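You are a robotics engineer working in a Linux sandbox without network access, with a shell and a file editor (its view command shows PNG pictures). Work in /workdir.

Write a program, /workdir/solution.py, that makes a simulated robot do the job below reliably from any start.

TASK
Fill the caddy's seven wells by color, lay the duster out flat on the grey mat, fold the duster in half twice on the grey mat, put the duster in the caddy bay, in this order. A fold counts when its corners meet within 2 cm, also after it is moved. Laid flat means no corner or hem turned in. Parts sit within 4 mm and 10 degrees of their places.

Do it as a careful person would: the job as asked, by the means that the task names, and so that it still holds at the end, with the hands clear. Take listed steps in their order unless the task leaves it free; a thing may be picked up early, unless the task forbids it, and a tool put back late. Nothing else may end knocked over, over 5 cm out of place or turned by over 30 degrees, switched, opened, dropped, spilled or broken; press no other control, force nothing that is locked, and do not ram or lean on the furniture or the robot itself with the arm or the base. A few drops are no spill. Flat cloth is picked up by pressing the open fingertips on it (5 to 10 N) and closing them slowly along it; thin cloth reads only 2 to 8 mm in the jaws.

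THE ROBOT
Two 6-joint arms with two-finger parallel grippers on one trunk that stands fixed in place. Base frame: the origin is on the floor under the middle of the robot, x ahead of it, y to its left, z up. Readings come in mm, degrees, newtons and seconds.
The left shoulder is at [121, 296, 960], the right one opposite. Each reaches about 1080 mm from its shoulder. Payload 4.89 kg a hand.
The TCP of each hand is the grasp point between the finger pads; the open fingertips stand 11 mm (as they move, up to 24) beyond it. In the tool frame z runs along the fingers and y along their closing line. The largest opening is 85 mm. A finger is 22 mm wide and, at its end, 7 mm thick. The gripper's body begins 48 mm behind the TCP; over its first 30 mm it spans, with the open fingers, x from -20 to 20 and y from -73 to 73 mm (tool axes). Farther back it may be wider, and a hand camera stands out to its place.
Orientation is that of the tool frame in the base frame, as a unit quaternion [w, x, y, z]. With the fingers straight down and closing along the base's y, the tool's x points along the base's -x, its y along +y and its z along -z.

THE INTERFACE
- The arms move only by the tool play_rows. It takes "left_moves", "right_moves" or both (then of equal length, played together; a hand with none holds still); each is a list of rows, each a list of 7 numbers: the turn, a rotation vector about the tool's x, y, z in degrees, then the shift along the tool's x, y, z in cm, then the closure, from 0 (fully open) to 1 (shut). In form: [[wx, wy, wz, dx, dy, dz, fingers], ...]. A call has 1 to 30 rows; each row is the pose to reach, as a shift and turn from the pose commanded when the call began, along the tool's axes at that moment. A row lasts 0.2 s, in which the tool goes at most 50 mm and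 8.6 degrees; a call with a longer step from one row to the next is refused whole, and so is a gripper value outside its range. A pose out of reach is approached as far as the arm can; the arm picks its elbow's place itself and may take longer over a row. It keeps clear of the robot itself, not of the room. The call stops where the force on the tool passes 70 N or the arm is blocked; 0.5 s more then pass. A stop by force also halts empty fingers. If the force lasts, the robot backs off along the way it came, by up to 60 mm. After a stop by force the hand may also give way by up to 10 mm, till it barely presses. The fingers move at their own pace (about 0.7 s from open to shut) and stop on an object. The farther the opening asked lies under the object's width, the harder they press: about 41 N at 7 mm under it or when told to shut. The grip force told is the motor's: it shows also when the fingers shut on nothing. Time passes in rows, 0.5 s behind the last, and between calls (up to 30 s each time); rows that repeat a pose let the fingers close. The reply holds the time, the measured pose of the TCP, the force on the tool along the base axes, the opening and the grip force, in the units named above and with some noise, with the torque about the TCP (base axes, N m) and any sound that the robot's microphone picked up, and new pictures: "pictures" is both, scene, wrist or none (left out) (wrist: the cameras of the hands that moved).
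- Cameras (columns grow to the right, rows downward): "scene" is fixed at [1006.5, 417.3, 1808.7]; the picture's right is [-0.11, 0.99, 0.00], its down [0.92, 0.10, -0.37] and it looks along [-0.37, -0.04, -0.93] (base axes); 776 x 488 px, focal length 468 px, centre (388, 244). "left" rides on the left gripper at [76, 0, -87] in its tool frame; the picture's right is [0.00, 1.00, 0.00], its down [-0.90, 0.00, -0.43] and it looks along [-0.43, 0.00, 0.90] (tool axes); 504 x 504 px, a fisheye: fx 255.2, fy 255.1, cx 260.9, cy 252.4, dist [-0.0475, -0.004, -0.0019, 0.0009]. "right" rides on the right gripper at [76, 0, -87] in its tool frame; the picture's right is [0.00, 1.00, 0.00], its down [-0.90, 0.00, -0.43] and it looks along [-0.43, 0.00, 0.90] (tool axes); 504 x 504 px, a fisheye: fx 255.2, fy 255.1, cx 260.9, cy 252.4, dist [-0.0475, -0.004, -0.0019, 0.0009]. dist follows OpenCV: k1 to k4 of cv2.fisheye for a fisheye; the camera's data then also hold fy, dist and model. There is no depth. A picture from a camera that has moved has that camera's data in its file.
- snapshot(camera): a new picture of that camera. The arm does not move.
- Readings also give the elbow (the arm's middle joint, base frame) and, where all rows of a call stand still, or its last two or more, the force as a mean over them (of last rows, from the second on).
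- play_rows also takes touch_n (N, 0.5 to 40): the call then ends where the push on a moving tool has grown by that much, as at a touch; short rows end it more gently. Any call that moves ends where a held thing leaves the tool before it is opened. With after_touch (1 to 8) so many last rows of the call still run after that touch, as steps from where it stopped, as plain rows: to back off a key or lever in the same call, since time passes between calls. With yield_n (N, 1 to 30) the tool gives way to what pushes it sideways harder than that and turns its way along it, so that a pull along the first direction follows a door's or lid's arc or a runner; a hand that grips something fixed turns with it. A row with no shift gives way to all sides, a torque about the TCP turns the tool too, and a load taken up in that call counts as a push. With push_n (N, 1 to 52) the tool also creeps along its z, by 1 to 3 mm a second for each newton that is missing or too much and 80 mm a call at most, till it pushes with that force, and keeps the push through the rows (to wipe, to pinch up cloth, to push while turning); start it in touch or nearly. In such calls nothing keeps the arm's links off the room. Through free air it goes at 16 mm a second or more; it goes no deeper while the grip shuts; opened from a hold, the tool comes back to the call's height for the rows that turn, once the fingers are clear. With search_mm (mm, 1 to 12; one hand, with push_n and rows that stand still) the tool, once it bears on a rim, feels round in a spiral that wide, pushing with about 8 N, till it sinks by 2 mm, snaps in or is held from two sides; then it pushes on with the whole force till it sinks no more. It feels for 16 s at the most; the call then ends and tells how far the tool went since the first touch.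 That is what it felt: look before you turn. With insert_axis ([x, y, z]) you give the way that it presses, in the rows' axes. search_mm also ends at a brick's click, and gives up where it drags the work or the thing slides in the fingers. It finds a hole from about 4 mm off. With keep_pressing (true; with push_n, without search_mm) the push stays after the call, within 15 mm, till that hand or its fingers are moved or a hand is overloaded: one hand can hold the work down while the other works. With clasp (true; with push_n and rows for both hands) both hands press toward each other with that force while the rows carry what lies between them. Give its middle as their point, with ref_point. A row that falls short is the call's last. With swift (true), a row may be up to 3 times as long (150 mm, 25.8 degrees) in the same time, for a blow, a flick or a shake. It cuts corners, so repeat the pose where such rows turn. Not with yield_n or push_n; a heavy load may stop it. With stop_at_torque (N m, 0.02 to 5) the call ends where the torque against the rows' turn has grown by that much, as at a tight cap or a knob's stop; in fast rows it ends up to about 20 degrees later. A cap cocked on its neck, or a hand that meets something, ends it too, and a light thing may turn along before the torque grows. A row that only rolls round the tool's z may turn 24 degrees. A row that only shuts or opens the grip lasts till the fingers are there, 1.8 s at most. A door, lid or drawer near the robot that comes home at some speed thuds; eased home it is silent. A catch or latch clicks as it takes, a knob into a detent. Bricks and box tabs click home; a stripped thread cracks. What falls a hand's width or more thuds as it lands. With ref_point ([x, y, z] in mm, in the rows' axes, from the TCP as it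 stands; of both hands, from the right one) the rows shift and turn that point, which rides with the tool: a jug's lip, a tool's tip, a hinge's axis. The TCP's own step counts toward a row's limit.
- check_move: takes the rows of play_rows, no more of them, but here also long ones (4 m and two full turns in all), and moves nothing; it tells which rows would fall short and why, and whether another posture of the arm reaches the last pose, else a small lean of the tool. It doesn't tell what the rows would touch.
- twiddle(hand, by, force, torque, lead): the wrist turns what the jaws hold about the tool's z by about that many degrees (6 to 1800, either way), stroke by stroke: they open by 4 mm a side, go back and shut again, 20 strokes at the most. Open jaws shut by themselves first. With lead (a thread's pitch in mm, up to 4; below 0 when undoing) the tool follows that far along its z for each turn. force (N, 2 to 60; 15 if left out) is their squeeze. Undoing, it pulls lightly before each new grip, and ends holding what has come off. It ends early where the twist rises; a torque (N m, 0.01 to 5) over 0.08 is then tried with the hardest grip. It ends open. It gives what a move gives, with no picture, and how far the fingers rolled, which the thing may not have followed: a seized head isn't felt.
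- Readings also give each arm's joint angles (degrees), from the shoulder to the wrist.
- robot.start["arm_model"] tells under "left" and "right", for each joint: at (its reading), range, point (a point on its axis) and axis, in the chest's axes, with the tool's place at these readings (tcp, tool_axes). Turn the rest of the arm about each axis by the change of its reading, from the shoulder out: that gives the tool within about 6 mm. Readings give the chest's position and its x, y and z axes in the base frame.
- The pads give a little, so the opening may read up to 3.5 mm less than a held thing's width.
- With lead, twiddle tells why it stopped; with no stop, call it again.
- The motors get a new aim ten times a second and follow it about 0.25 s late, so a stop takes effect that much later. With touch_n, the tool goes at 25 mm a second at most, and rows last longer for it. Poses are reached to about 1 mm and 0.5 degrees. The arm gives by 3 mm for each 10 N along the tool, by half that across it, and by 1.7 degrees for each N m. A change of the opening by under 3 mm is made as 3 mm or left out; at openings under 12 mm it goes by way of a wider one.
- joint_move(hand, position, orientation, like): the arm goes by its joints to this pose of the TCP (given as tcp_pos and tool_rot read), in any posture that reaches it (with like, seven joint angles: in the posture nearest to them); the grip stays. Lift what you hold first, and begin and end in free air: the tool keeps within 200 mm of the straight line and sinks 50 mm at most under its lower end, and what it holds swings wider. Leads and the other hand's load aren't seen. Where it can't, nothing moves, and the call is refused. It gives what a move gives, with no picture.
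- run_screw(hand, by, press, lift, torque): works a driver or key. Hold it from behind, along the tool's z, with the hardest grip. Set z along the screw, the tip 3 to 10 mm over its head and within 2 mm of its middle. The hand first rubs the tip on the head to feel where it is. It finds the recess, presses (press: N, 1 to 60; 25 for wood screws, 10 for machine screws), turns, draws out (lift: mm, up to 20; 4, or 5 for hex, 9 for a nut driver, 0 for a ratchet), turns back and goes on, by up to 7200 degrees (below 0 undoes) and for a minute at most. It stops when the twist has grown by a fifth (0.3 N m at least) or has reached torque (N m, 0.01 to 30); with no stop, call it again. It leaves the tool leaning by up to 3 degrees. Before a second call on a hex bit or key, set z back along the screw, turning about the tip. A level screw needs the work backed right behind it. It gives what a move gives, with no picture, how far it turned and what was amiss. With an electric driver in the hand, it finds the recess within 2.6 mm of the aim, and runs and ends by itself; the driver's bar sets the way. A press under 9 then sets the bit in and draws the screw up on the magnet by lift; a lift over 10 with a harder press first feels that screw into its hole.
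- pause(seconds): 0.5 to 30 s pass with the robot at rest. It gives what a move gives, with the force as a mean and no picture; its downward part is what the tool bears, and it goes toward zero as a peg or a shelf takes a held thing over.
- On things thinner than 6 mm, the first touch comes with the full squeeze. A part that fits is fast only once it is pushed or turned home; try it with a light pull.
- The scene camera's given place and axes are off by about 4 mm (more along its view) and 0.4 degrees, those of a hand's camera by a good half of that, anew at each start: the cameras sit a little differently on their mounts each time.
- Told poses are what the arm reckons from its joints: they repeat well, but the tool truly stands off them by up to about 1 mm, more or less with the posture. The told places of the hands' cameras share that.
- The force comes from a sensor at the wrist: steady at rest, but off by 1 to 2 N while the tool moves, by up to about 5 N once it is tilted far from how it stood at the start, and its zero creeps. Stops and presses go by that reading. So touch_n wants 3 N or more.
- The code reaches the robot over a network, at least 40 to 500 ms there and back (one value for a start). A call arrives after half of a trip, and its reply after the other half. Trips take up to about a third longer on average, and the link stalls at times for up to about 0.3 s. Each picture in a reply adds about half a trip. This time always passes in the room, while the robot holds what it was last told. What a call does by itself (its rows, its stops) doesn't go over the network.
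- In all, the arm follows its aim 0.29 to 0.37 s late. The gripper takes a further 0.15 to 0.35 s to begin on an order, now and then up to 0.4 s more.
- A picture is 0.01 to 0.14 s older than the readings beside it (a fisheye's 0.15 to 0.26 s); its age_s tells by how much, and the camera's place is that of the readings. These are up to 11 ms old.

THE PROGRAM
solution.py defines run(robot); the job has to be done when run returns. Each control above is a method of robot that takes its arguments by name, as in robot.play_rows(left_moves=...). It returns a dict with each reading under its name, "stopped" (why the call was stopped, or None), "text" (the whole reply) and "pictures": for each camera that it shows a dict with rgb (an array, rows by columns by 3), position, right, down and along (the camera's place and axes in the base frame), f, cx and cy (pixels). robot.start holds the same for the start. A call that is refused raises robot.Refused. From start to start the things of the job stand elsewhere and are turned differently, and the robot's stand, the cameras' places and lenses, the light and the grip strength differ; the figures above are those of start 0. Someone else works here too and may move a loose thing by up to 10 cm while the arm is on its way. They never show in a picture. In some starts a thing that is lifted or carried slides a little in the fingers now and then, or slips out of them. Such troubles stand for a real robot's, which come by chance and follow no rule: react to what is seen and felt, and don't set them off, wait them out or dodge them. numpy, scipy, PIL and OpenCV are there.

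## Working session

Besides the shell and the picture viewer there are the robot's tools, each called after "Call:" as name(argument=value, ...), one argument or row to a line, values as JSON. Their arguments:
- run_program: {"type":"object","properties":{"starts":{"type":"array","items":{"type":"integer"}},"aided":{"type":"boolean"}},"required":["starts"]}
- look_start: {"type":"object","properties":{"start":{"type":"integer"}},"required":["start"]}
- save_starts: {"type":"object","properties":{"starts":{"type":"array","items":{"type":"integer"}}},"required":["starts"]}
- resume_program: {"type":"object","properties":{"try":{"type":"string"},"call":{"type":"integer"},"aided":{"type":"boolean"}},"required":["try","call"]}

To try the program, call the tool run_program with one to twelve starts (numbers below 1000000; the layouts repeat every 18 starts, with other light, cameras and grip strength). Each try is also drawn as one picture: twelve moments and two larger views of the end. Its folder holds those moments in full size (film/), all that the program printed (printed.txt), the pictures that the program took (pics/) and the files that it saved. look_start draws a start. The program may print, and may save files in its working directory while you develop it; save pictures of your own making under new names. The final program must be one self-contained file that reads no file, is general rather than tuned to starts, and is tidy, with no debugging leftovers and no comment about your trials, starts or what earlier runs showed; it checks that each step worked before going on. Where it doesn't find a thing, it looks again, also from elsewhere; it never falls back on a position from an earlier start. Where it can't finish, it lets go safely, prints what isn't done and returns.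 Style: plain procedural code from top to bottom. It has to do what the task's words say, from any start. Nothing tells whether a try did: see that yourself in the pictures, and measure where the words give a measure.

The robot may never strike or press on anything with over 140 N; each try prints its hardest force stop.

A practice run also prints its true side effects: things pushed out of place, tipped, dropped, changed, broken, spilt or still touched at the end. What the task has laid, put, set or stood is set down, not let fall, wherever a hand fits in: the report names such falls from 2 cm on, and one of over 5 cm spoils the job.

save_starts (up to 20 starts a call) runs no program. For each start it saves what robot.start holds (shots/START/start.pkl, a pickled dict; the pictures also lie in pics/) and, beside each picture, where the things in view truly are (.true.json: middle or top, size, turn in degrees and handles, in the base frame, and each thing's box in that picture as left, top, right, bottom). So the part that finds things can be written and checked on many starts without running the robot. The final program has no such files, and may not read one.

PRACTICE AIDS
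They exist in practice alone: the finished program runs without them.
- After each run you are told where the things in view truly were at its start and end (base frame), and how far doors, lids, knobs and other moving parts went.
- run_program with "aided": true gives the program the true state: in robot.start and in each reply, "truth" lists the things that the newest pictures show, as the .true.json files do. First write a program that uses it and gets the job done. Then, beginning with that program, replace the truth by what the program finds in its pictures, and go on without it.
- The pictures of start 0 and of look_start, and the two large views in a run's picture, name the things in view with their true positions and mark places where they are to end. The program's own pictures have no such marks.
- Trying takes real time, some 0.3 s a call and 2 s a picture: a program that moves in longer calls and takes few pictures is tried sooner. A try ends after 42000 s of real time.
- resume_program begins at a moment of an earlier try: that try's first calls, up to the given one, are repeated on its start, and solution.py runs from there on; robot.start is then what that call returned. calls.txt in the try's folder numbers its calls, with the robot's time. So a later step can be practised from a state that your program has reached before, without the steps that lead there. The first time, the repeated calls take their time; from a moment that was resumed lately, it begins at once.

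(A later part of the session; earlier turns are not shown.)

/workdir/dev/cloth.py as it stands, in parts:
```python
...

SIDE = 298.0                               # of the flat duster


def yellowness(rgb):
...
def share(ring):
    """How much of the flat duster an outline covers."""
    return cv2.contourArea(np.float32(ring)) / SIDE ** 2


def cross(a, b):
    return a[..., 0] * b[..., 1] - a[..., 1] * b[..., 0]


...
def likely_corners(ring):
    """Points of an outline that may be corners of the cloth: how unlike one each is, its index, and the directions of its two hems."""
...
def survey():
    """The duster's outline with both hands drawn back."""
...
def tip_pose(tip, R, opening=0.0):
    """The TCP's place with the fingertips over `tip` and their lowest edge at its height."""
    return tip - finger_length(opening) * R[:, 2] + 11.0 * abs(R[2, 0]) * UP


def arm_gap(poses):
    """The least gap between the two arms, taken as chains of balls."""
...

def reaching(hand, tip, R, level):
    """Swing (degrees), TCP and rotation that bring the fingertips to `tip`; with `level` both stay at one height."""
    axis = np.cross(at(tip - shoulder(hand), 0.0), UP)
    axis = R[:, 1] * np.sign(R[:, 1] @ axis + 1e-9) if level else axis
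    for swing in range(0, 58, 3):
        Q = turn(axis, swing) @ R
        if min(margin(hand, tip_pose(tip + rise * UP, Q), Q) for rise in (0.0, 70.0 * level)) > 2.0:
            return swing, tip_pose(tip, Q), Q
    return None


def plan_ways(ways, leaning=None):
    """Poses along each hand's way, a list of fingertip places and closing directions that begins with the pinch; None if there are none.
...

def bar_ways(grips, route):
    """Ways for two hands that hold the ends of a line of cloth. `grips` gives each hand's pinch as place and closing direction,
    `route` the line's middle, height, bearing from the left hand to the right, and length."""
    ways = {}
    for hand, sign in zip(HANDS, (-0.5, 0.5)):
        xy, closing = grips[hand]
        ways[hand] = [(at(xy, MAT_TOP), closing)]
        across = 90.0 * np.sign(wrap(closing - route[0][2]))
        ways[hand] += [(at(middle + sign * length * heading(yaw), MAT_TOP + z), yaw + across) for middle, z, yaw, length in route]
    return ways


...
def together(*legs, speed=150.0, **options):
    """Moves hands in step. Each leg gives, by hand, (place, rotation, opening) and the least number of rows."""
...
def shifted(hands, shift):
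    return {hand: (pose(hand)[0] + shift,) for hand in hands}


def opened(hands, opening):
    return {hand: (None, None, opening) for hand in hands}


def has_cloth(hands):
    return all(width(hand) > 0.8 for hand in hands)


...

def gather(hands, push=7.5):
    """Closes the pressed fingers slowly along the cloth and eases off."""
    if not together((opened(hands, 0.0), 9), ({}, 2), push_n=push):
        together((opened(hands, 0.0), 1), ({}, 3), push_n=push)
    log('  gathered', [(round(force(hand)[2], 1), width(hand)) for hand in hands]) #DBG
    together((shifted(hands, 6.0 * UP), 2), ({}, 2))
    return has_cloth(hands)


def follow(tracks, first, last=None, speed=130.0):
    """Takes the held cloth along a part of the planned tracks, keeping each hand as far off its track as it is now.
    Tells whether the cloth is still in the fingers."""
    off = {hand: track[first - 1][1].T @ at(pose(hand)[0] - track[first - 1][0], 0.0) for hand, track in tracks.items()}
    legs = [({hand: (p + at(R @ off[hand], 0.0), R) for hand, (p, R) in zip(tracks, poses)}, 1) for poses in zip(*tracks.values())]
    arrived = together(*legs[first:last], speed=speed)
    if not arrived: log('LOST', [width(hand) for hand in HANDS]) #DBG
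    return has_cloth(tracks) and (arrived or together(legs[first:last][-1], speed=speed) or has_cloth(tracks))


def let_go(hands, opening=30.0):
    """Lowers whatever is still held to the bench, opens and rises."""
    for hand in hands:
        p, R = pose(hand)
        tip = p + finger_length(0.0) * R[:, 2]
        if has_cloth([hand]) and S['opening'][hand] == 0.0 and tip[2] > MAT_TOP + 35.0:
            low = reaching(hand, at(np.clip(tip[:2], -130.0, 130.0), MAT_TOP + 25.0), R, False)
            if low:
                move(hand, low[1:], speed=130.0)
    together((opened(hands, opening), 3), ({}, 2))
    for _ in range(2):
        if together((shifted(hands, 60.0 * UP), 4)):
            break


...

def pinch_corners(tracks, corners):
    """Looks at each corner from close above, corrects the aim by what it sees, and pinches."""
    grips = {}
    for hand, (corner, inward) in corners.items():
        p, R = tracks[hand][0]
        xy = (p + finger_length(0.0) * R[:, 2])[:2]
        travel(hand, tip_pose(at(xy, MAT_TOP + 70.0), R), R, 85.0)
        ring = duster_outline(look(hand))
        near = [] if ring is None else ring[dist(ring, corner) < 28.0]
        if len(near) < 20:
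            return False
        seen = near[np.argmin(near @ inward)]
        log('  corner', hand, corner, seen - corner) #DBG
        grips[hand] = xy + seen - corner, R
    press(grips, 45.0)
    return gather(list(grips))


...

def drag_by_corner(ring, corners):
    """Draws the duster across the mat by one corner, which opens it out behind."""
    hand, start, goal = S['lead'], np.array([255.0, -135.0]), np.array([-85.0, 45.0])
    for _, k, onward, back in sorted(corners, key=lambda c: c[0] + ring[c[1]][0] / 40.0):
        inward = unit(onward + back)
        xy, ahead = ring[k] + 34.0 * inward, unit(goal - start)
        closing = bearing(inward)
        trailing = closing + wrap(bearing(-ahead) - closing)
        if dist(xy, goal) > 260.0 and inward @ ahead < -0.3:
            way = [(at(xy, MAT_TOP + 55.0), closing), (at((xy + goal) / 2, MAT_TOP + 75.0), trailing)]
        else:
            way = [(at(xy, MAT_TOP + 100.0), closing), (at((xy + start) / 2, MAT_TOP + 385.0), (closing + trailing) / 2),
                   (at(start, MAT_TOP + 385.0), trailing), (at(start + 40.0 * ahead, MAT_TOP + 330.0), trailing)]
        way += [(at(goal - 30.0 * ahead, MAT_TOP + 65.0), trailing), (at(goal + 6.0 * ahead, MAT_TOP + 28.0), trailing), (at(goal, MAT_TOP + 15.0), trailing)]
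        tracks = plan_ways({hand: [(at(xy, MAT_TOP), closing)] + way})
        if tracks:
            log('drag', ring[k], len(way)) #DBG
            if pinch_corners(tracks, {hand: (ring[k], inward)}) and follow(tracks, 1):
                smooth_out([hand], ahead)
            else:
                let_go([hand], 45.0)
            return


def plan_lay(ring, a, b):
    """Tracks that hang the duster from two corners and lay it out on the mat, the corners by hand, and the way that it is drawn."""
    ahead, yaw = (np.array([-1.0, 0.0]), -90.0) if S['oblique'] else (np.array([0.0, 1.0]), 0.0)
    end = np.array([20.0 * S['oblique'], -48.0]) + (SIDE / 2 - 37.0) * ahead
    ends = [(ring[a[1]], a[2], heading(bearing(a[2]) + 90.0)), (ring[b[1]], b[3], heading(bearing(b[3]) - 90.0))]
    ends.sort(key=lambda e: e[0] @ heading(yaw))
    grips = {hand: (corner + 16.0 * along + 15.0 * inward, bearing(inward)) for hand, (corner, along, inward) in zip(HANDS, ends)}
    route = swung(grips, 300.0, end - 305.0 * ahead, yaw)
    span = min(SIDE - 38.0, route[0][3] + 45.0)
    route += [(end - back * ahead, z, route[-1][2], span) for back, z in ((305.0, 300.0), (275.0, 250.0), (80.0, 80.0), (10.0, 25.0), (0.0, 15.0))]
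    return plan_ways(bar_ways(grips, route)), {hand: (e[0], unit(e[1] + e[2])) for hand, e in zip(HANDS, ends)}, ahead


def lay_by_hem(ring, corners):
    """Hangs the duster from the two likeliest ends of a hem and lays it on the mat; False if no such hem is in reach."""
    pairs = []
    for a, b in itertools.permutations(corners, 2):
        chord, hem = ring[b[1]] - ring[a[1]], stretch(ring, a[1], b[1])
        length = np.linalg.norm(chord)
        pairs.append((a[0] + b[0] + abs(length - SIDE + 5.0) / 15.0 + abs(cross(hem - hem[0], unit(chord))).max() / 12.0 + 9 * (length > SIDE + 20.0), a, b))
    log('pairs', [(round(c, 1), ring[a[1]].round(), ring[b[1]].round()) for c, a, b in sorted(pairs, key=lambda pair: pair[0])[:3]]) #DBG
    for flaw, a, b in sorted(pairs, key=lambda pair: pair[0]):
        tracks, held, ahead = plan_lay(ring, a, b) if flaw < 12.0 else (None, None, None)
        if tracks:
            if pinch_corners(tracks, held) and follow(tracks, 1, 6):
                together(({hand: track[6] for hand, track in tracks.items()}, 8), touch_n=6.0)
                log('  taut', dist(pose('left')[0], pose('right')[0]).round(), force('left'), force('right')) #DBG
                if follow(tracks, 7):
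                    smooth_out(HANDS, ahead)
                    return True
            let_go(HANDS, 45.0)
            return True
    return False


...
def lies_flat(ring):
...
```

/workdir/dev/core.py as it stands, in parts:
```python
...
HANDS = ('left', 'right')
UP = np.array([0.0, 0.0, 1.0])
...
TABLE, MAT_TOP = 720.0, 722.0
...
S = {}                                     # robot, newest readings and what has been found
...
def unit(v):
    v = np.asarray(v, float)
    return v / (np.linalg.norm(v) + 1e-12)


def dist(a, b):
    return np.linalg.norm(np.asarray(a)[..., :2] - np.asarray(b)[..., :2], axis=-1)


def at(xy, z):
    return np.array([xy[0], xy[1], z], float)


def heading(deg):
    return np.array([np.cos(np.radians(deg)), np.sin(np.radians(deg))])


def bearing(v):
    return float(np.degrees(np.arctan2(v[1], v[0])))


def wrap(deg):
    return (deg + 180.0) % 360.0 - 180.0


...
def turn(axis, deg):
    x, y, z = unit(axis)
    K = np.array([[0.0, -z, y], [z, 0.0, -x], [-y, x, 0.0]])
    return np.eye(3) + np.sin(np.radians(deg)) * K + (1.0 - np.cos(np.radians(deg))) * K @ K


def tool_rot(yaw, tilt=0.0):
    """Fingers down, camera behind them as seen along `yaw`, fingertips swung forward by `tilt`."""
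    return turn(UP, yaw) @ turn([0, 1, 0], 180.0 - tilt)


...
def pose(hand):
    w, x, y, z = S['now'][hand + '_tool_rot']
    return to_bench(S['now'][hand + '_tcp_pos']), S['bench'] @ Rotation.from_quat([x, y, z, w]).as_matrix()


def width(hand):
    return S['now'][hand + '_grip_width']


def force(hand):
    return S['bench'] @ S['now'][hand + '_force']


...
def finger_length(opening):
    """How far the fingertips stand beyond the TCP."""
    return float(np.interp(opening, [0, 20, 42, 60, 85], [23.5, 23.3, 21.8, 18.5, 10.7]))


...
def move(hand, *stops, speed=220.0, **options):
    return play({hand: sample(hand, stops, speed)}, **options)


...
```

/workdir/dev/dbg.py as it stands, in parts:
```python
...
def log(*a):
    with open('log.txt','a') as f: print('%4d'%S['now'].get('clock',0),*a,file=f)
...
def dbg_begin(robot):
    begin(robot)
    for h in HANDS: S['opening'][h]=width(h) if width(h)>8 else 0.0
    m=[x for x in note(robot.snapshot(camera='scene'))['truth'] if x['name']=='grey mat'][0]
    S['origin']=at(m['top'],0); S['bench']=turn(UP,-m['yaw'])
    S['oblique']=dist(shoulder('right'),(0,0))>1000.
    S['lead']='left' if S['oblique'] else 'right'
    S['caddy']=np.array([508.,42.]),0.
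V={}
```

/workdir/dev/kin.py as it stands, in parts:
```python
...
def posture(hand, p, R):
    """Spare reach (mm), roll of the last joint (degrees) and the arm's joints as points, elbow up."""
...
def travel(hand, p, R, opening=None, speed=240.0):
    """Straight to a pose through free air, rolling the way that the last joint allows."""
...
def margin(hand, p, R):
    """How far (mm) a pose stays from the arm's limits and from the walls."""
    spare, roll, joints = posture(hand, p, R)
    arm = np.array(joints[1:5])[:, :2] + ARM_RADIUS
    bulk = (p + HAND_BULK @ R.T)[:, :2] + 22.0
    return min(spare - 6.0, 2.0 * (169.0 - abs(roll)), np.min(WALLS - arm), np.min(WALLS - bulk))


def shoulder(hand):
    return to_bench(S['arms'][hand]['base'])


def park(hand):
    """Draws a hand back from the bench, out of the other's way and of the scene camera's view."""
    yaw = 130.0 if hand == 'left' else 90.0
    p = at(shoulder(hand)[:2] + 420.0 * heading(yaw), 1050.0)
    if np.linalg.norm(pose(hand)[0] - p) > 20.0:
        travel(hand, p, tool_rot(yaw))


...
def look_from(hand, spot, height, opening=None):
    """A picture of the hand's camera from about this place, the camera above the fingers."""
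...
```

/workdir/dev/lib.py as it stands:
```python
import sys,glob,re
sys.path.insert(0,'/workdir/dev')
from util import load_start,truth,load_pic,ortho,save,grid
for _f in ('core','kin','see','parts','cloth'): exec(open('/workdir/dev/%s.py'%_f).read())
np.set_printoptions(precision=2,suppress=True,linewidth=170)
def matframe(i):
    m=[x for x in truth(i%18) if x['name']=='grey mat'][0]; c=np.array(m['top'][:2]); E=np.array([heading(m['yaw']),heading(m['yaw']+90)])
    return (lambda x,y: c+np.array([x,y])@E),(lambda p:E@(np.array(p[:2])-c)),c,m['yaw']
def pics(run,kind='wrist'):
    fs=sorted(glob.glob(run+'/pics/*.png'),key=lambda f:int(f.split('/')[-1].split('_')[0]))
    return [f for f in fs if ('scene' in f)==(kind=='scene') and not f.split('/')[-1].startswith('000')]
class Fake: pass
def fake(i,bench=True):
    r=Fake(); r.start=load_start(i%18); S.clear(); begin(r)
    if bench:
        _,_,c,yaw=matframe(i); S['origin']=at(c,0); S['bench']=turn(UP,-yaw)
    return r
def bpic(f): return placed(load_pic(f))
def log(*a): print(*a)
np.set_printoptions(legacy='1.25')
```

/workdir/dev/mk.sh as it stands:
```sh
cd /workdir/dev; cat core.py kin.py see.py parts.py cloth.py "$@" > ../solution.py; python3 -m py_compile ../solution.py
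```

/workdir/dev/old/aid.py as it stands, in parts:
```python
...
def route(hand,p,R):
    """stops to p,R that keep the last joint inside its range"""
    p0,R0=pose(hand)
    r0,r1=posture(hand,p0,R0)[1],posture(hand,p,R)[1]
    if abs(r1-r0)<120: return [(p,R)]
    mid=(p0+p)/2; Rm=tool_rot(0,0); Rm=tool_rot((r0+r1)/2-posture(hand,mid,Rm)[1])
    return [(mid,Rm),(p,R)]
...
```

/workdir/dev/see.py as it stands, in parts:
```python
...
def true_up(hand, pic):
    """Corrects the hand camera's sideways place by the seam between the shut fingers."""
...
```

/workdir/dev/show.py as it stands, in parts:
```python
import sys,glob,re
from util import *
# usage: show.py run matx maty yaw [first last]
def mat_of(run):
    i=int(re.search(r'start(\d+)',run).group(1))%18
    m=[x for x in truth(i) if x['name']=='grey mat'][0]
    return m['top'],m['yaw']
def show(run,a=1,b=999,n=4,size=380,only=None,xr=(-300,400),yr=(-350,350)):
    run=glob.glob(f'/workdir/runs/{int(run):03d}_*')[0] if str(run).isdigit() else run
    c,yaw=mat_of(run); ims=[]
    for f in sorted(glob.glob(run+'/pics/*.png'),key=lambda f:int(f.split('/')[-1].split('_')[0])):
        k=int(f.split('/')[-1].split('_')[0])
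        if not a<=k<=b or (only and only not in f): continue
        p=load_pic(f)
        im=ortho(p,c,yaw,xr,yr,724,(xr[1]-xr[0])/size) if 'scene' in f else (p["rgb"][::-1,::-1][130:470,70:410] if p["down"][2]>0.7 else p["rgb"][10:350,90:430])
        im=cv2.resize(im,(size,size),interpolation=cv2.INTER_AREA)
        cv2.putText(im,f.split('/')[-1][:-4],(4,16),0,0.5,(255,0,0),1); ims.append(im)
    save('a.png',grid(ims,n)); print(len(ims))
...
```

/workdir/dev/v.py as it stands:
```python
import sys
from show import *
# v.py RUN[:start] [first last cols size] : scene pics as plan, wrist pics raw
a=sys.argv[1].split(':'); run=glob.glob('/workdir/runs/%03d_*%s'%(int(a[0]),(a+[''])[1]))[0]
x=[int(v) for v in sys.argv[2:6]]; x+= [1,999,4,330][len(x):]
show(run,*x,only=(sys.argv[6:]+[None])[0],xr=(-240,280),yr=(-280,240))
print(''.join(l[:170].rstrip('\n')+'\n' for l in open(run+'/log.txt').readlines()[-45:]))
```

Call:
resume_program(
  try="056_start1",
  call=53,
  aided=true,
)

```text
start 1: the program ran to its end; ended at 163 s after 12 calls; force stops 0; side effects: none; picture: runs/058_start1/film.png
truly, at the start (base frame, mm): paint pot middle [1038.0, -258.0, 746.0], turned 143.0 degrees; paint pot middle [924.0, -332.0, 746.0], turned -59.0 degrees; paint pot middle [851.0, -309.0, 746.0], turned 107.0 degrees; wax stick middle [900.0, -214.0, 745.0], turned -147.0 degrees; wax stick middle [949.0, -224.0, 745.0], turned -159.0 degrees; wax stick middle [1002.0, -322.0, 745.0], turned 23.0 degrees; wax stick middle [954.0, -394.0, 745.0], turned -109.0 degrees; duster middle [661.0, -273.0, 737.0], its own corners [[633.0, -238.0, 721.0], [553.0, -273.0, 721.0], [793.0, -291.0, 721.0], [759.0, -189.0, 722.0]], 32% lying open; grey mat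 top [798.0, 25.0, 722.0], turned -90.0 degrees; caddy bay top [686.0, -483.0, 726.0], turned -90.0 degrees
truly, at the end (base frame, mm): paint pot middle [1038.0, -258.0, 746.0], turned 143.0 degrees; paint pot middle [924.0, -332.0, 746.0], turned -59.0 degrees; paint pot middle [851.0, -309.0, 746.0], turned 107.0 degrees; wax stick middle [902.0, -213.0, 745.0], turned -150.0 degrees; wax stick middle [949.0, -224.0, 745.0], turned -159.0 degrees; wax stick middle [1002.0, -322.0, 745.0], turned 23.0 degrees; wax stick middle [954.0, -394.0, 745.0], turned -109.0 degrees; duster middle [751.0, 21.0, 723.0], its own corners [[611.0, -133.0, 723.0], [901.0, -109.0, 737.0], [890.0, 174.0, 731.0], [604.0, 151.0, 736.0]], 98% lying open; grey mat top [798.0, 25.0, 722.0], turned -90.0 degrees; caddy bay top [686.0, -483.0, 726.0], turned -90.0 degrees; work shorts middle [768.0, 380.0, 746.0], its own corners (two of the hem, then the upper outer ends) [[845.0, 352.0, 721.0], [668.0, 344.0, 721.0], [779.0, 384.0, 741.0], [789.0, 355.0, 748.0]], the middle of its top edge [840.0, 339.0, 744.0], 21% lying open
```

```bash
cd /workdir; python3 dev/v.py 58 75 999 3 300 | sed 's/array//g'
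```

```text
7
 148 TRUE open (158,-187,1) (129,94,20) (-148,83,15) (-126,-194,14) top 20.0 open 0.96 pairs 283 all 408 w 60.0 60.0
 153 [(4.000185053480436, ([-0. , -0.3, -0.4])), (3.8001850549612755, ([ 0.3, -0.1, -1.6]))]
 155 TRUE swept (158,-187,1) (134,104,13) (-149,92,9) (-126,-194,14) top 14.0 open 0.98 pairs 284 all 414 w 85.2 84.8
 162 TRUE swept2 (158,-187,1) (134,103,15) (-149,92,9) (-126,-194,14) top 15.0 open 0.98 pairs 284 all 414 w 85.2 85.2
```

View /workdir/my/a.png

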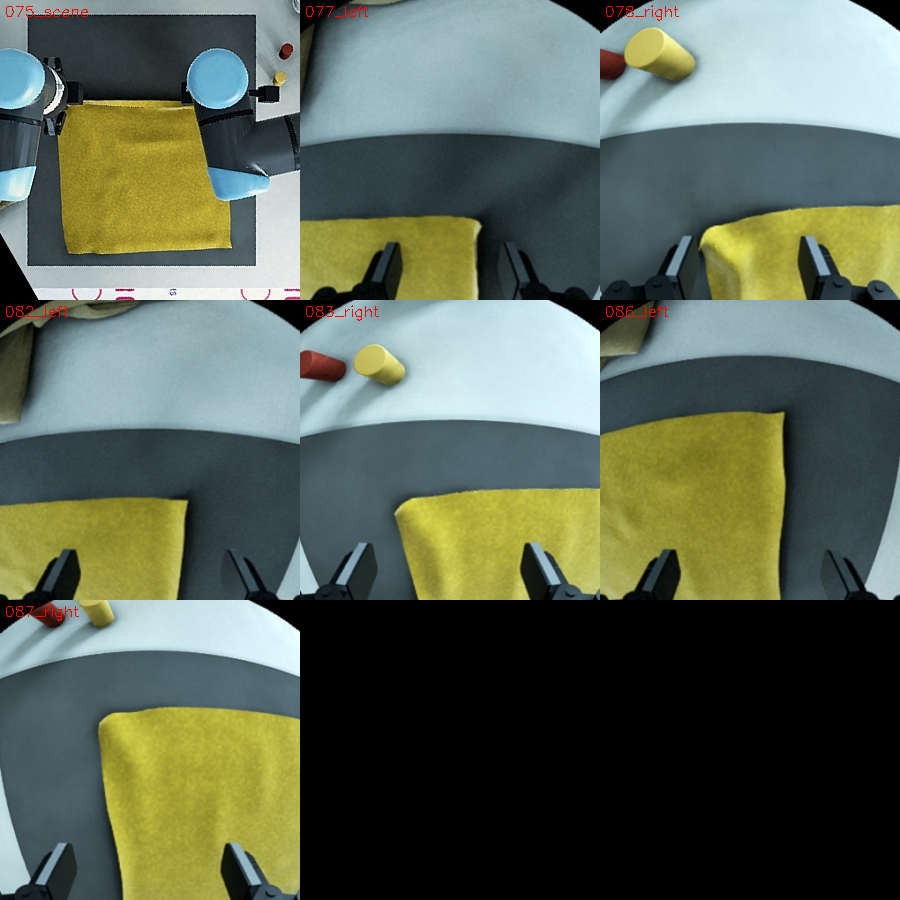

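```bash
cd /workdir; cat > dev/e4.py <<'EOF'


def tipz(h):
    p,R=pose(h); return (p+finger_length(S['opening'][h])*R[:,2])[2]-MAT_TOP
def run(robot):
    dbg_begin(robot)
    park('right')
    h='left'
    for xy in [(-20,-60),(-60,-110),(-90,-140),(-110,-165),(-125,-190)]:
        for closing in (0.,90.):
            xy=np.array(xy,float)
            tr_=plan_ways({h:[(at(xy,MAT_TOP),closing)]})
            R=tr_[h][0][1]
            travel(h,tip_pose(at(xy,MAT_TOP+70),R),R,45.)
            over=lambda z:{h:(tip_pose(at(xy,MAT_TOP+z),R,45.),R,45.)}
            together((over(22.),2),(over(7.),3))
            out=[]
            for n,w in ((7,45.),(9,0.),(4,0.)):
                ok=together((opened([h],w),n),push_n=7.5)
                out.append((ok,round(force(h)[2],1),round(tipz(h),1)))
                if not ok: break
            log(round(dist(xy,shoulder(h))),closing,out,S['now']['left_joint angles'])
            together((shifted([h],60*UP),4))
EOF
sh dev/mk.sh dbg.py e4.py
```

```text
(no output)
```

Call:
run_program(
  starts=[0],
  aided=true,
)

```text
start 0: the program ran to its end; ended at 141 s after 57 calls; force stops 3, the hardest at 90 N; side effects: none; picture: runs/059_start0/film.png
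truly, at the start (base frame, mm): paint pot middle [902.0, 544.0, 746.0], turned -174.0 degrees; paint pot middle [1018.0, 430.0, 746.0], turned 88.0 degrees; paint pot middle [834.0, 450.0, 746.0], turned -53.0 degrees; wax stick middle [976.0, 555.0, 745.0], turned -111.0 degrees; wax stick middle [899.0, 426.0, 745.0], turned 79.0 degrees; wax stick middle [957.0, 597.0, 745.0], turned 116.0 degrees; wax stick middle [907.0, 341.0, 745.0], turned 9.0 degrees; duster middle [750.0, 270.0, 736.0], its own corners [[678.0, 295.0, 721.0], [650.0, 208.0, 721.0], [849.0, 327.0, 722.0], [785.0, 398.0, 722.0]], 35% lying open; grey mat top [582.0, 547.0, 722.0], turned -45.0 degrees; caddy bay top [862.0, 108.0, 726.0], turned -45.0 degrees
truly, at the end (base frame, mm): paint pot middle [902.0, 544.0, 746.0], turned -174.0 degrees; paint pot middle [1018.0, 430.0, 746.0], turned 88.0 degrees; paint pot middle [834.0, 450.0, 746.0], turned -53.0 degrees; wax stick middle [976.0, 555.0, 745.0], turned -111.0 degrees; wax stick middle [899.0, 426.0, 745.0], turned 79.0 degrees; wax stick middle [957.0, 597.0, 745.0], turned 116.0 degrees; wax stick middle [907.0, 341.0, 745.0], turned 9.0 degrees; duster middle [750.0, 270.0, 736.0], its own corners [[678.0, 295.0, 721.0], [650.0, 208.0, 721.0], [849.0, 327.0, 722.0], [785.0, 398.0, 722.0]], 35% lying open; grey mat top [582.0, 547.0, 722.0], turned -45.0 degrees; caddy bay top [862.0, 108.0, 726.0], turned -45.0 degrees; work shorts middle [310.0, 776.0, 746.0], its own corners (two of the hem, then the upper outer ends) [[384.0, 811.0, 721.0], [265.0, 680.0, 721.0], [314.0, 787.0, 741.0], [342.0, 773.0, 748.0]], the middle of its top edge [389.0, 798.0, 744.0], 21% lying open
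```

```bash
cd /workdir; cat runs/059_start0/log.txt | cut -c1-200; sed 's/array//g' runs/056_start0/log.txt | cut -c1-220 | awk '$1>360 && $1<430'
```

```text
   9 476 0.0 [(True, 6.3, 0.3), (False, 0.9, -0.4)] [-28.3, 26.3, 0.0, 128.2, 154.6, 90.1, 16.8]
  20 476 90.0 [(True, 6.0, 0.0), (False, 0.1, 0.4)] [-28.4, 26.2, 0.0, 128.2, 154.2, 90.0, -73.3]
  40 412 0.0 [(True, 6.8, 0.0), (True, 6.7, 0.1), (True, 7.9, 0.1)] [-31.8, 21.4, 0.0, 138.4, 159.7, 90.1, 13.1]
  53 412 90.0 [(True, 6.8, 0.3), (True, 7.0, 0.1), (True, 6.8, 0.1)] [-31.8, 21.4, 0.0, 138.4, 159.8, 90.0, -76.7]
  68 371 0.0 [(True, 6.4, 0.1), (True, 7.3, 0.1), (True, 7.7, 0.1)] [-35.6, 18.4, 0.0, 145.2, 163.7, 89.8, 9.3]
  83 371 90.0 [(True, 8.5, 0.1), (True, 6.2, 0.0), (True, 7.0, 0.0)] [-35.6, 18.4, 0.0, 145.0, 163.4, 90.0, -80.4]
  98 339 0.0 [(True, 7.3, 0.2), (True, 7.0, 0.1), (True, 7.2, 0.1)] [-38.3, 16.1, 0.0, 150.0, 166.1, 90.0, 6.8]
 114 339 90.0 [(True, 7.2, 0.3), (False, 0.2, 0.7)] [-38.4, 15.9, 0.0, 150.0, 165.8, 90.1, -83.4]
 128 310 0.0 [(True, 7.3, 0.2), (False, -0.1, 0.2)] [-40.8, 14.0, 0.0, 154.7, 168.4, 90.0, 4.0]
 139 310 90.0 [(True, 7.3, 0.3), (False, 0.0, 0.8)] [-40.7, 13.9, 0.0, 154.6, 168.4, 90.0, -85.6]
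 361   taut 240.0 [ 0.14 -2.83 -0.6 ] [-0.49  2.05  0.4 ]
 362 SHORT  ['each, approached as far as the arm can: row 2 (row 2: joint 3 at its end (1 is at the shoulder); short by 10.0 mm and 1.0 degrees)']
 362 LOST [1.6, 2.4]
 372 SHORT  ['reach, approached as far as the arm can: row 4 (row 4: joint 3 at its end (1 is at the shoulder); short by 8.0 mm and 0.0 degrees)']
 380 TRUE survey (-126,-180,11) (-105,78,4) (118,107,15) (134,-150,2) top 27.0 open 0.85 pairs 259 all 376 w 39.6 40.4
 380 share 0.84 [(1.7, ([127., 113.])), (3.4, ([-120., -178.]))]
 380 pairs [(32.8, ([127., 113.]), ([-120., -178.])), (35.2, ([-120., -178.]), ([127., 113.]))]
 380 drag [-119.66 -178.37] 7
 385   corner left [-119.66 -178.37] [-6.81  2.05]
 391   gathered [(-0.3, 0.0)]
 400 TRUE survey (-135,-182,8) (-106,78,4) (118,107,15) (134,-150,2) top 27.0 open 0.86 pairs 261 all 383 w 44.8 40.4
 400 share 0.86 [(2.5, ([127., 113.])), (1.9, ([-130., -179.]))]
 400 pairs [(32.2, ([127., 113.]), ([-130., -179.])), (35.2, ([-130., -179.]), ([127., 113.]))]
 400 drag [-129.95 -179.34] 7
 405   corner left [-129.95 -179.34] [-4.24  0.78]
 417   gathered [(-0.7, 0.0)]
 418 SHORT stopped in row 1 (left hand): the force on the tool passed its limit a []
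 427 TRUE survey (-139,-184,7) (-106,78,3) (117,105,16) (135,-151,2) top 27.0 open 0.87 pairs 263 all 385 w 44.8 40.4
 427 share 0.86 [(2.5, ([127., 112.])), (3.0, ([-134., -182.]))]
 427 pairs [(33.5, ([127., 112.]), ([-134., -182.])), (36.5, ([-134., -182.]), ([127., 112.]))]
 427 drag [-134.17 -181.97] 7
```

```bash
cd /workdir; cat runs/059_start0/printed.txt | head; cat > dev/e4.py <<'EOF'


def tipz(h):
    p,R=pose(h); return (p+finger_length(S['opening'][h])*R[:,2])[2]-MAT_TOP
def run(robot):
    dbg_begin(robot)
    park('right')
    h='left'
    for xy,push,ws in [((-20,-60),7.5,[(9,0.)]),((-20,-60),7.5,[(3,35.),(3,25.),(3,15.),(2,10.),(2,5.),(2,0.)]),((-20,-60),5,[(9,0.)]),((-20,-60),5,[(9,0.)]),((-20,-60),7.5,[(16,0.)]),((-20,-60),7.5,[(8,8.),(3,0.)])]:
            closing=0.
            xy=np.array(xy,float)
            tr_=plan_ways({h:[(at(xy,MAT_TOP),closing)]})
            R=tr_[h][0][1]
            travel(h,tip_pose(at(xy,MAT_TOP+70),R),R,45.)
            over=lambda z:{h:(tip_pose(at(xy,MAT_TOP+z),R,45.),R,45.)}
            together((over(22.),2),(over(7.),3))
            log(push,ws)
            for n,w in [(7,45.)]+ws:
                ok=together((opened([h],w),n),push_n=push)
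                log('  ',ok,force(h),round(tipz(h),1),width(h),S['now']['left_finger_force'],S['now']['stopped'] or '')
                if not ok: log(S['now']['text'][:600]); break
            together((shifted([h],60*UP),4))
EOF
sh dev/mk.sh dbg.py e4.py
```

```text
(no output)
```

Call:
run_program(
  starts=[0],
  aided=true,
)

```text
start 0: the program ran to its end; ended at 94 s after 38 calls; force stops 0; side effects: none; picture: runs/060_start0/film.png
truly, at the start (base frame, mm): paint pot middle [902.0, 544.0, 746.0], turned -174.0 degrees; paint pot middle [1018.0, 430.0, 746.0], turned 88.0 degrees; paint pot middle [834.0, 450.0, 746.0], turned -53.0 degrees; wax stick middle [976.0, 555.0, 745.0], turned -111.0 degrees; wax stick middle [899.0, 426.0, 745.0], turned 79.0 degrees; wax stick middle [957.0, 597.0, 745.0], turned 116.0 degrees; wax stick middle [907.0, 341.0, 745.0], turned 9.0 degrees; duster middle [750.0, 270.0, 736.0], its own corners [[678.0, 295.0, 721.0], [650.0, 208.0, 721.0], [849.0, 327.0, 722.0], [785.0, 398.0, 722.0]], 35% lying open; grey mat top [582.0, 547.0, 722.0], turned -45.0 degrees; caddy bay top [862.0, 108.0, 726.0], turned -45.0 degrees
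truly, at the end (base frame, mm): paint pot middle [902.0, 544.0, 746.0], turned -174.0 degrees; paint pot middle [1018.0, 430.0, 746.0], turned 88.0 degrees; paint pot middle [834.0, 450.0, 746.0], turned -53.0 degrees; wax stick middle [976.0, 555.0, 745.0], turned -111.0 degrees; wax stick middle [899.0, 426.0, 745.0], turned 79.0 degrees; wax stick middle [957.0, 597.0, 745.0], turned 116.0 degrees; wax stick middle [907.0, 341.0, 745.0], turned 9.0 degrees; duster middle [750.0, 270.0, 736.0], its own corners [[678.0, 295.0, 721.0], [650.0, 208.0, 721.0], [849.0, 327.0, 722.0], [785.0, 398.0, 722.0]], 35% lying open; grey mat top [582.0, 547.0, 722.0], turned -45.0 degrees; caddy bay top [862.0, 108.0, 726.0], turned -45.0 degrees; work shorts middle [310.0, 776.0, 746.0], its own corners (two of the hem, then the upper outer ends) [[384.0, 811.0, 721.0], [265.0, 680.0, 721.0], [314.0, 787.0, 741.0], [342.0, 773.0, 748.0]], the middle of its top edge [389.0, 798.0, 744.0], 21% lying open
```

```bash
cd /workdir; cat runs/060_start0/log.txt | cut -c1-260 | head -70
```

```text
   5 7.5 [(9, 0.0)]
   7    True [-0.71 -1.13  6.3 ] 0.3 45.6 0.0 
   9    False [-0.42  0.42  0.9 ] -0.4 28.8 0.1 stopped in row 3 (left hand): the held thing left the tool; the commanded pose is now the measured one
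   9 clock: 9.7
left_tcp_pos: [526.5, 519.2, 745.1]
left_tool_rot: [0.002, -0.383, 0.924, 0.001]
left_force: [0.0, 0.6, 0.9]
left_mean force: [-1.16, -0.21, 9.36]
left_torque: [-0.04, -0.03, 0.01]
left_grip_width: 28.8
left_finger_force: 0.1
left_joint angles: [-28.3, 26.3, 0.0, 128.2, 154.6, 90.1, 16.8]
left_elbow: [229.0, 503.0, 1341.1]
right_tcp_pos: [356.9, -122.9, 1049.8]
right_tool_rot: [-0.001, -0.383, 0.924, 0.001]
right_force: [-0.3, 0.6, -0.9]
right_mean force: [-0.56, 0.76, -1.15]
right_torque: [-0.08, -0.05, -0.01]
right_grip_width: 85.2
right_finger_force: 0.0
right_joint angles: [26.4
  14 7.5 [(3, 35.0), (3, 25.0), (3, 15.0), (2, 10.0), (2, 5.0), (2, 0.0)]
  16    True [-0.28 -1.27  8.2 ] 0.1 45.2 0.2 
  18    True [-1.7 -1.7  8.7] 0.3 36.0 1.1 
  20    True [-0.07 -1.77  7.3 ] 0.5 24.8 0.1 
  22    True [-0.35 -2.05  9.  ] 0.6 13.2 2.1 
  24    True [ 1.77 -2.62  6.7 ] 0.6 10.4 0.5 
  25    True [-0.64 -1.34  6.4 ] 0.5 4.8 0.0 
  31    True [-0.14 -0.99  6.4 ] 0.2 0.0 0.0 
  36 5 [(9, 0.0)]
  38    True [-0.49 -0.92  5.6 ] 0.1 45.2 0.0 
  43    True [-0.14 -1.56  5.6 ] 0.0 0.0 32.8 
  48 5 [(9, 0.0)]
  50    True [-0.85 -0.42  5.4 ] 0.2 44.8 0.2 
  55    True [ 1.06 -2.62  3.2 ] 0.1 0.0 32.7 
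  59 7.5 [(16, 0.0)]
  62    True [-0.49 -0.78  6.2 ] 0.3 44.4 0.8 
  73    True [-0.57 -1.84  9.2 ] -0.1 0.0 32.9 
  78 7.5 [(8, 8.0), (3, 0.0)]
  80    True [-0.49 -0.64  5.9 ] 0.2 44.8 0.0 
  84    True [-2.33 -3.04  7.  ] 0.5 6.4 0.6 
  92    True [-0.35 -0.64  6.7 ] 0.2 1.6 0.1 
```

```bash
cd /workdir; cat > dev/e4.py <<'EOF'


def tipz(h):
    p,R=pose(h); return (p+finger_length(S['opening'][h])*R[:,2])[2]-MAT_TOP
def run(robot):
    dbg_begin(robot)
    park('right')
    h='left'
    for xy in [(-125,-190),(-110,-165),(-20,-60)]:
      for push in (7.5,5.):
        for closing in (0.,45.,90.,135.):
            xy=np.array(xy,float)
            tr_=plan_ways({h:[(at(xy,MAT_TOP),closing)]})
            R=tr_[h][0][1]
            travel(h,tip_pose(at(xy,MAT_TOP+40),R),R,45.)
            over=lambda z:{h:(tip_pose(at(xy,MAT_TOP+z),R,45.),R,45.)}
            together((over(22.),2),(over(7.),3))
            out=[]
            for n,w in [(7,45.),(9,0.),(3,0.)]:
                ok=together((opened([h],w),n),push_n=push)
                out.append((round(force(h)[2]),width(h),(S['now']['stopped'] or '')[11:62].replace('(left hand)','')))
                if not ok and 'force' in out[-1][2]: break
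            log(round(dist(xy,shoulder(h))),push,closing,out[1:] or out)
            together((shifted([h],30*UP),3))
EOF
sh dev/mk.sh dbg.py e4.py
```

```text
(no output)
```

Call:
run_program(
  starts=[0],
  aided=true,
)

```text
start 0: the program ran to its end; ended at 356 s after 141 calls; force stops 6, the hardest at 101 N; side effects: none; picture: runs/061_start0/film.png
truly, at the start (base frame, mm): paint pot middle [902.0, 544.0, 746.0], turned -174.0 degrees; paint pot middle [1018.0, 430.0, 746.0], turned 88.0 degrees; paint pot middle [834.0, 450.0, 746.0], turned -53.0 degrees; wax stick middle [976.0, 555.0, 745.0], turned -111.0 degrees; wax stick middle [899.0, 426.0, 745.0], turned 79.0 degrees; wax stick middle [957.0, 597.0, 745.0], turned 116.0 degrees; wax stick middle [907.0, 341.0, 745.0], turned 9.0 degrees; duster middle [750.0, 270.0, 736.0], its own corners [[678.0, 295.0, 721.0], [650.0, 208.0, 721.0], [849.0, 327.0, 722.0], [785.0, 398.0, 722.0]], 35% lying open; grey mat top [582.0, 547.0, 722.0], turned -45.0 degrees; caddy bay top [862.0, 108.0, 726.0], turned -45.0 degrees
truly, at the end (base frame, mm): paint pot middle [902.0, 544.0, 746.0], turned -174.0 degrees; paint pot middle [1018.0, 430.0, 746.0], turned 88.0 degrees; paint pot middle [834.0, 450.0, 746.0], turned -53.0 degrees; wax stick middle [976.0, 555.0, 745.0], turned -111.0 degrees; wax stick middle [899.0, 426.0, 745.0], turned 79.0 degrees; wax stick middle [957.0, 597.0, 745.0], turned 116.0 degrees; wax stick middle [907.0, 341.0, 745.0], turned 9.0 degrees; duster middle [750.0, 270.0, 736.0], its own corners [[678.0, 295.0, 721.0], [650.0, 208.0, 721.0], [849.0, 327.0, 722.0], [785.0, 398.0, 722.0]], 35% lying open; grey mat top [582.0, 547.0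, 722.0], turned -45.0 degrees; caddy bay top [862.0, 108.0, 726.0], turned -45.0 degrees; work shorts middle [310.0, 776.0, 746.0], its own corners (two of the hem, then the upper outer ends) [[384.0, 811.0, 721.0], [265.0, 680.0, 721.0], [314.0, 787.0, 741.0], [342.0, 773.0, 748.0]], the middle of its top edge [389.0, 798.0, 744.0], 21% lying open
```

```bash
cd /workdir; cat runs/061_start0/log.txt | cut -c1-200 | head -70
```

```text
  12 310 7.5 0.0 [(1, 4.4, 'row 8 : the force on the tool passed its')]
  23 310 7.5 45.0 [(1, 4.0, 'row 8 : the force on the tool passed its')]
  36 310 7.5 90.0 [(100, 0.0, 'row 9 : the force on the tool passed its')]
  36 SHORT stopped in row 1 (left hand): the force on the tool passed its limit a []
  52 310 7.5 135.0 [(0, 5.6, 'row 8 : the force on the tool passed its')]
  65 310 5.0 0.0 [(7, 0.0, ''), (7, 0.0, '')]
  85 310 5.0 45.0 [(0, 0.0, 'row 9 : the force on the tool passed its')]
 102 310 5.0 90.0 [(3, 0.0, ''), (8, 0.0, '')]
 120 310 5.0 135.0 [(4, 0.0, ''), (4, 0.0, '')]
 137 339 7.5 0.0 [(7, 0.0, ''), (7, 0.0, '')]
 150 339 7.5 45.0 [(6, 0.0, ''), (8, 0.0, '')]
 165 339 7.5 90.0 [(7, 0.0, ''), (8, 0.0, '')]
 180 339 7.5 135.0 [(7, 0.0, ''), (7, 0.0, '')]
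 196 339 5.0 0.0 [(3, 0.0, ''), (8, 0.0, '')]
 210 339 5.0 45.0 [(4, 0.0, ''), (4, 0.0, '')]
 224 339 5.0 90.0 [(2, 24.0, 'row 4 : the held thing left the tool; th'), (4, 0.0, '')]
 237 339 5.0 135.0 [(3, 0.0, ''), (4, 0.0, '')]
 259 476 7.5 0.0 [(6, 0.0, ''), (6, 0.0, '')]
 269 476 7.5 45.0 [(0, 30.0, 'row 3 : the held thing left the tool; th'), (8, 0.0, '')]
 284 476 7.5 90.0 [(7, 0.0, ''), (7, 0.0, '')]
 298 476 7.5 135.0 [(8, 0.0, ''), (9, 0.0, '')]
 314 476 5.0 0.0 [(6, 0.0, ''), (6, 0.0, '')]
 326 476 5.0 45.0 [(3, 0.0, ''), (4, 0.0, '')]
 341 476 5.0 90.0 [(5, 0.0, ''), (6, 0.0, '')]
 354 476 5.0 135.0 [(4, 0.0, ''), (4, 0.0, '')]
```

```bash
cd /workdir; python3 - <<'EOF'
import re
s=open('dev/cloth.py').read()
def sub(a,b,new):
    global s
    i=s.index(a); j=s.index(b,i)
    s=s[:i]+new+s[j:]
sub('def reaching(','def bar_ways(','''def reaching(hand, tip, R):
    """Swing (degrees), TCP and rotation that bring the fingertips to `tip`; near the bench both stay at one height."""
    low = tip[2] < MAT_TOP + 20.0
    axis = np.cross(at(tip - shoulder(hand), 0.0), UP)
    axis = R[:, 1] * np.sign(R[:, 1] @ axis + 1e-9) if low else axis
    for swing in range(0, 58, 3):
        Q = turn(axis, swing) @ R
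        if min(margin(hand, tip_pose(tip + rise * UP, Q), Q) for rise in (0.0, 70.0 * low)) > 14.0:
            return swing, tip_pose(tip, Q), Q
    return None


def plan_ways(ways, leaning=None):
    """Poses along each hand's way, a list of fingertip places and closing directions that begins with the pinch; None if there are none.
    The leaning hand has its fingertips swung toward the left of the closing direction, its camera under it."""
    choices = []
    for hand, way in ways.items():
        choices.append([])
        for side, lean in [(90.0, 30.0)] if hand == leaning else [(90.0, 0.0), (-90.0, 0.0)]:
            track = [reaching(hand, tip, tool_rot(closing + side, lean)) for tip, closing in way]
            if all(track) and dist(way[0][0], shoulder(hand)) > NEAREST_PINCH:
                rolls = np.array([posture(hand, p, R)[1] for _, p, R in track])
                if np.all(abs(np.diff(rolls)) < 150.0):
                    choices[-1].append((max(t[0] for t in track) + 2 * track[0][0] + abs(rolls).max() / 10, [t[1:] for t in track]))
    for combination in sorted(itertools.product(*choices), key=lambda c: sum(cost for cost, _ in c)):
        tracks = [track for _, track in combination]
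        if all(arm_gap(dict(zip(ways, poses))) > 12.0 for poses in zip(*tracks)):
            return dict(zip(ways, tracks))
    return None


''')
s=s.replace('''SIDE = 298.0                               # of the flat duster
''','''SIDE = 298.0                               # of the flat duster
NEAREST_PINCH = 385.0                      # to a shoulder: a folded arm doesn't press evenly
''')
sub('def gather(','def follow(','''def gather(hands, push=7.5):
    """Closes the pressed fingers slowly along the cloth and eases off."""
    if not together((opened(hands, 0.0), 9), ({}, 2), push_n=push) and 'force' not in (S['now']['stopped'] or ''):
        together((opened(hands, 0.0), 1), ({}, 3), push_n=push)
    log('  gathered', [(round(force(hand)[2], 1), width(hand)) for hand in hands], S['now']['stopped'] or '') #DBG
    together((shifted(hands, 6.0 * UP), 2), ({}, 2))
    return has_cloth(hands)


''')
sub('def let_go(','def pinch_corners(','''def fingertips(hand):
    p, R = pose(hand)
    return p + finger_length(S['opening'][hand]) * R[:, 2]


def rise_clear(hands):
    """Lifts the empty hands off the bench, drawing the right one aside where the arms would meet."""
    together((shifted(hands, 26.0 * UP), 3))
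    (p, R), left = pose('right'), pose('left')
    if arm_gap({'left': left, 'right': (p + 70.0 * UP, R)}) < 25.0:
        aside = [p + at(120.0 * heading(yaw), 15.0) for yaw in range(0, 360, 30)]
        move('right', (max(aside, key=lambda q: min(arm_gap({'left': left, 'right': (q, R)}), 3.0 * margin('right', q, R))), R))
    together((shifted(hands, 35.0 * UP), 2))


def let_go(hands, opening=30.0):
    """Lowers whatever is still held to the bench, opens and rises."""
    for hand in hands:
        tip = fingertips(hand)
        if has_cloth([hand]) and S['opening'][hand] == 0.0 and tip[2] > MAT_TOP + 35.0:
            low = reaching(hand, at(np.clip(tip[:2], -130.0, 130.0), MAT_TOP + 25.0), pose(hand)[1])
            if low:
                move(hand, low[1:], speed=130.0)
    together((opened(hands, opening), 3), ({}, 2))
    rise_clear(hands)


def smooth_out(outward, spread=0.0):
    """Opens the fingers on a hem that has been laid and strokes it flat, each hand in its direction."""
    together((opened(outward, 60.0), 4), ({}, 2))
    low = {hand: tip_pose(at(fingertips(hand), MAT_TOP + 3.5), pose(hand)[1], 60.0) for hand in outward}
    together(({hand: (low[hand],) for hand in outward}, 3), ({hand: (low[hand] + at(60.0 * outward[hand], 0.0),) for hand in outward}, 11))
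    rise_clear(list(outward))


''')
s=s.replace("def smooth_out(outward, spread=0.0):","def smooth_out(outward):")
sub('def drag_by_corner(','def plan_lay(','''def drag_by_corner(ring, corners):
    """Hangs the duster from one corner and draws it across the mat, which opens it out behind."""
    hand, goal, ahead = S['lead'], np.array([-20.0, -135.0]), heading(V.get('db', -135.0))
    start = goal - 385.0 * ahead
    for _, k, onward, back in sorted(corners, key=lambda c: c[0] + ring[c[1]][0] / 40.0):
        inward = unit(onward + back)
        xy, closing = ring[k] + V.get('di', 20.0) * inward, bearing(inward)
        trailing = closing + wrap(bearing(-ahead) - closing)
        way = [(at(xy, MAT_TOP), closing), (at(xy, MAT_TOP + 100.0), closing), (at((xy + start) / 2, MAT_TOP + 385.0), (closing + trailing) / 2)]
        way += [(at(goal - back * ahead, MAT_TOP + z), trailing) for back, z in ((385.0, 385.0), (345.0, 330.0), (40.0, 65.0), (8.0, 25.0), (0.0, 15.0))]
        tracks = plan_ways({hand: way})
        if tracks:
            log('drag', ring[k], closing) #DBG
            if pinch_corners(tracks, {hand: (ring[k], inward)}) and follow(tracks, 1):
                smooth_out({hand: ahead})
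            else:
                let_go([hand], 45.0)
            return


''')
s=s.replace("span = min(SIDE - 38.0, route[0][3] + 45.0)\n    route += [(end - back * ahead, z, route[-1][2], span)","route += [(end - back * ahead, z, route[-1][2], SIDE - 36.0)")
s=s.replace("""                    smooth_out(HANDS, ahead)
""","""                    across = unit((pose('right')[0] - pose('left')[0])[:2])
                    smooth_out({'left': ahead - 0.2 * across, 'right': ahead + 0.2 * across})
""")
s=s.replace("touch_n=6.0)\n                log('  taut'","touch_n=5.0)\n                log('  taut'")
open('dev/cloth.py','w').write(s)
EOF
cat > dev/e1.py <<'EOF'


def run(robot):
    dbg_begin(robot)
    for h in HANDS[::-1]: park(h)
    true_up(S['lead'],look_from(S['lead'],np.array([0.,0.]),1000.,0.))
    ring=survey()
    drag_by_corner(ring,likely_corners(ring))
    ring=survey(); corners=likely_corners(ring)
    log('share', round(share(ring), 2), [(round(c[0], 1), ring[c[1]].round()) for c in corners])
    if lay_by_hem(ring,corners):
        lies_flat(survey())
EOF
sh dev/mk.sh dbg.py e1.py; cat dev/t4.py
```

```text
from lib import *
def stand(i):
    r=fake(i); S['oblique']=dist(shoulder('right'),(0,0))>1000.; S['lead']='left' if S['oblique'] else 'right'; return r
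def rep(tag,T):
    if not T: return print(tag,None)
    print(tag,{h:[(int(np.degrees(np.arccos(-R[2,2]))),int(posture(h,p,R)[1])) for p,R in t] for h,t in T.items()},[int(min(999,arm_gap(dict(zip(T,P))))) for P in zip(*T.values())])
if __name__=='__main__':
  for i in range(18):
    r=stand(i); ring=duster_outline(placed(r.start['pictures']['scene']))
    d=[x for x in truth(i) if x['name']=='duster'][0]; c3=to_bench(d['own_corners'][3])
    C=sorted(likely_corners(ring),key=lambda c:c[0]+ring[c[1]][0]/40)
    print(i,int(shoulder('right')[0]),round(share(ring),2),c3[:2].round(),[(round(c[0],1),ring[c[1]].round()) for c in C[:3]])
  for i in (0,1,8):
    stand(i); ring=duster_outline(bpic(pics('/workdir/runs/008_start%d'%i,'scene')[-1])); ring=ring+[100,80]
    C=likely_corners(ring); print(i,round(share(ring),2),[(round(c[0],1),ring[c[1]].round()) for c in C])
    for a,b in zip(C,C[1:]+C[:1]): rep(' ',plan_lay(ring,a,b)[0])
```

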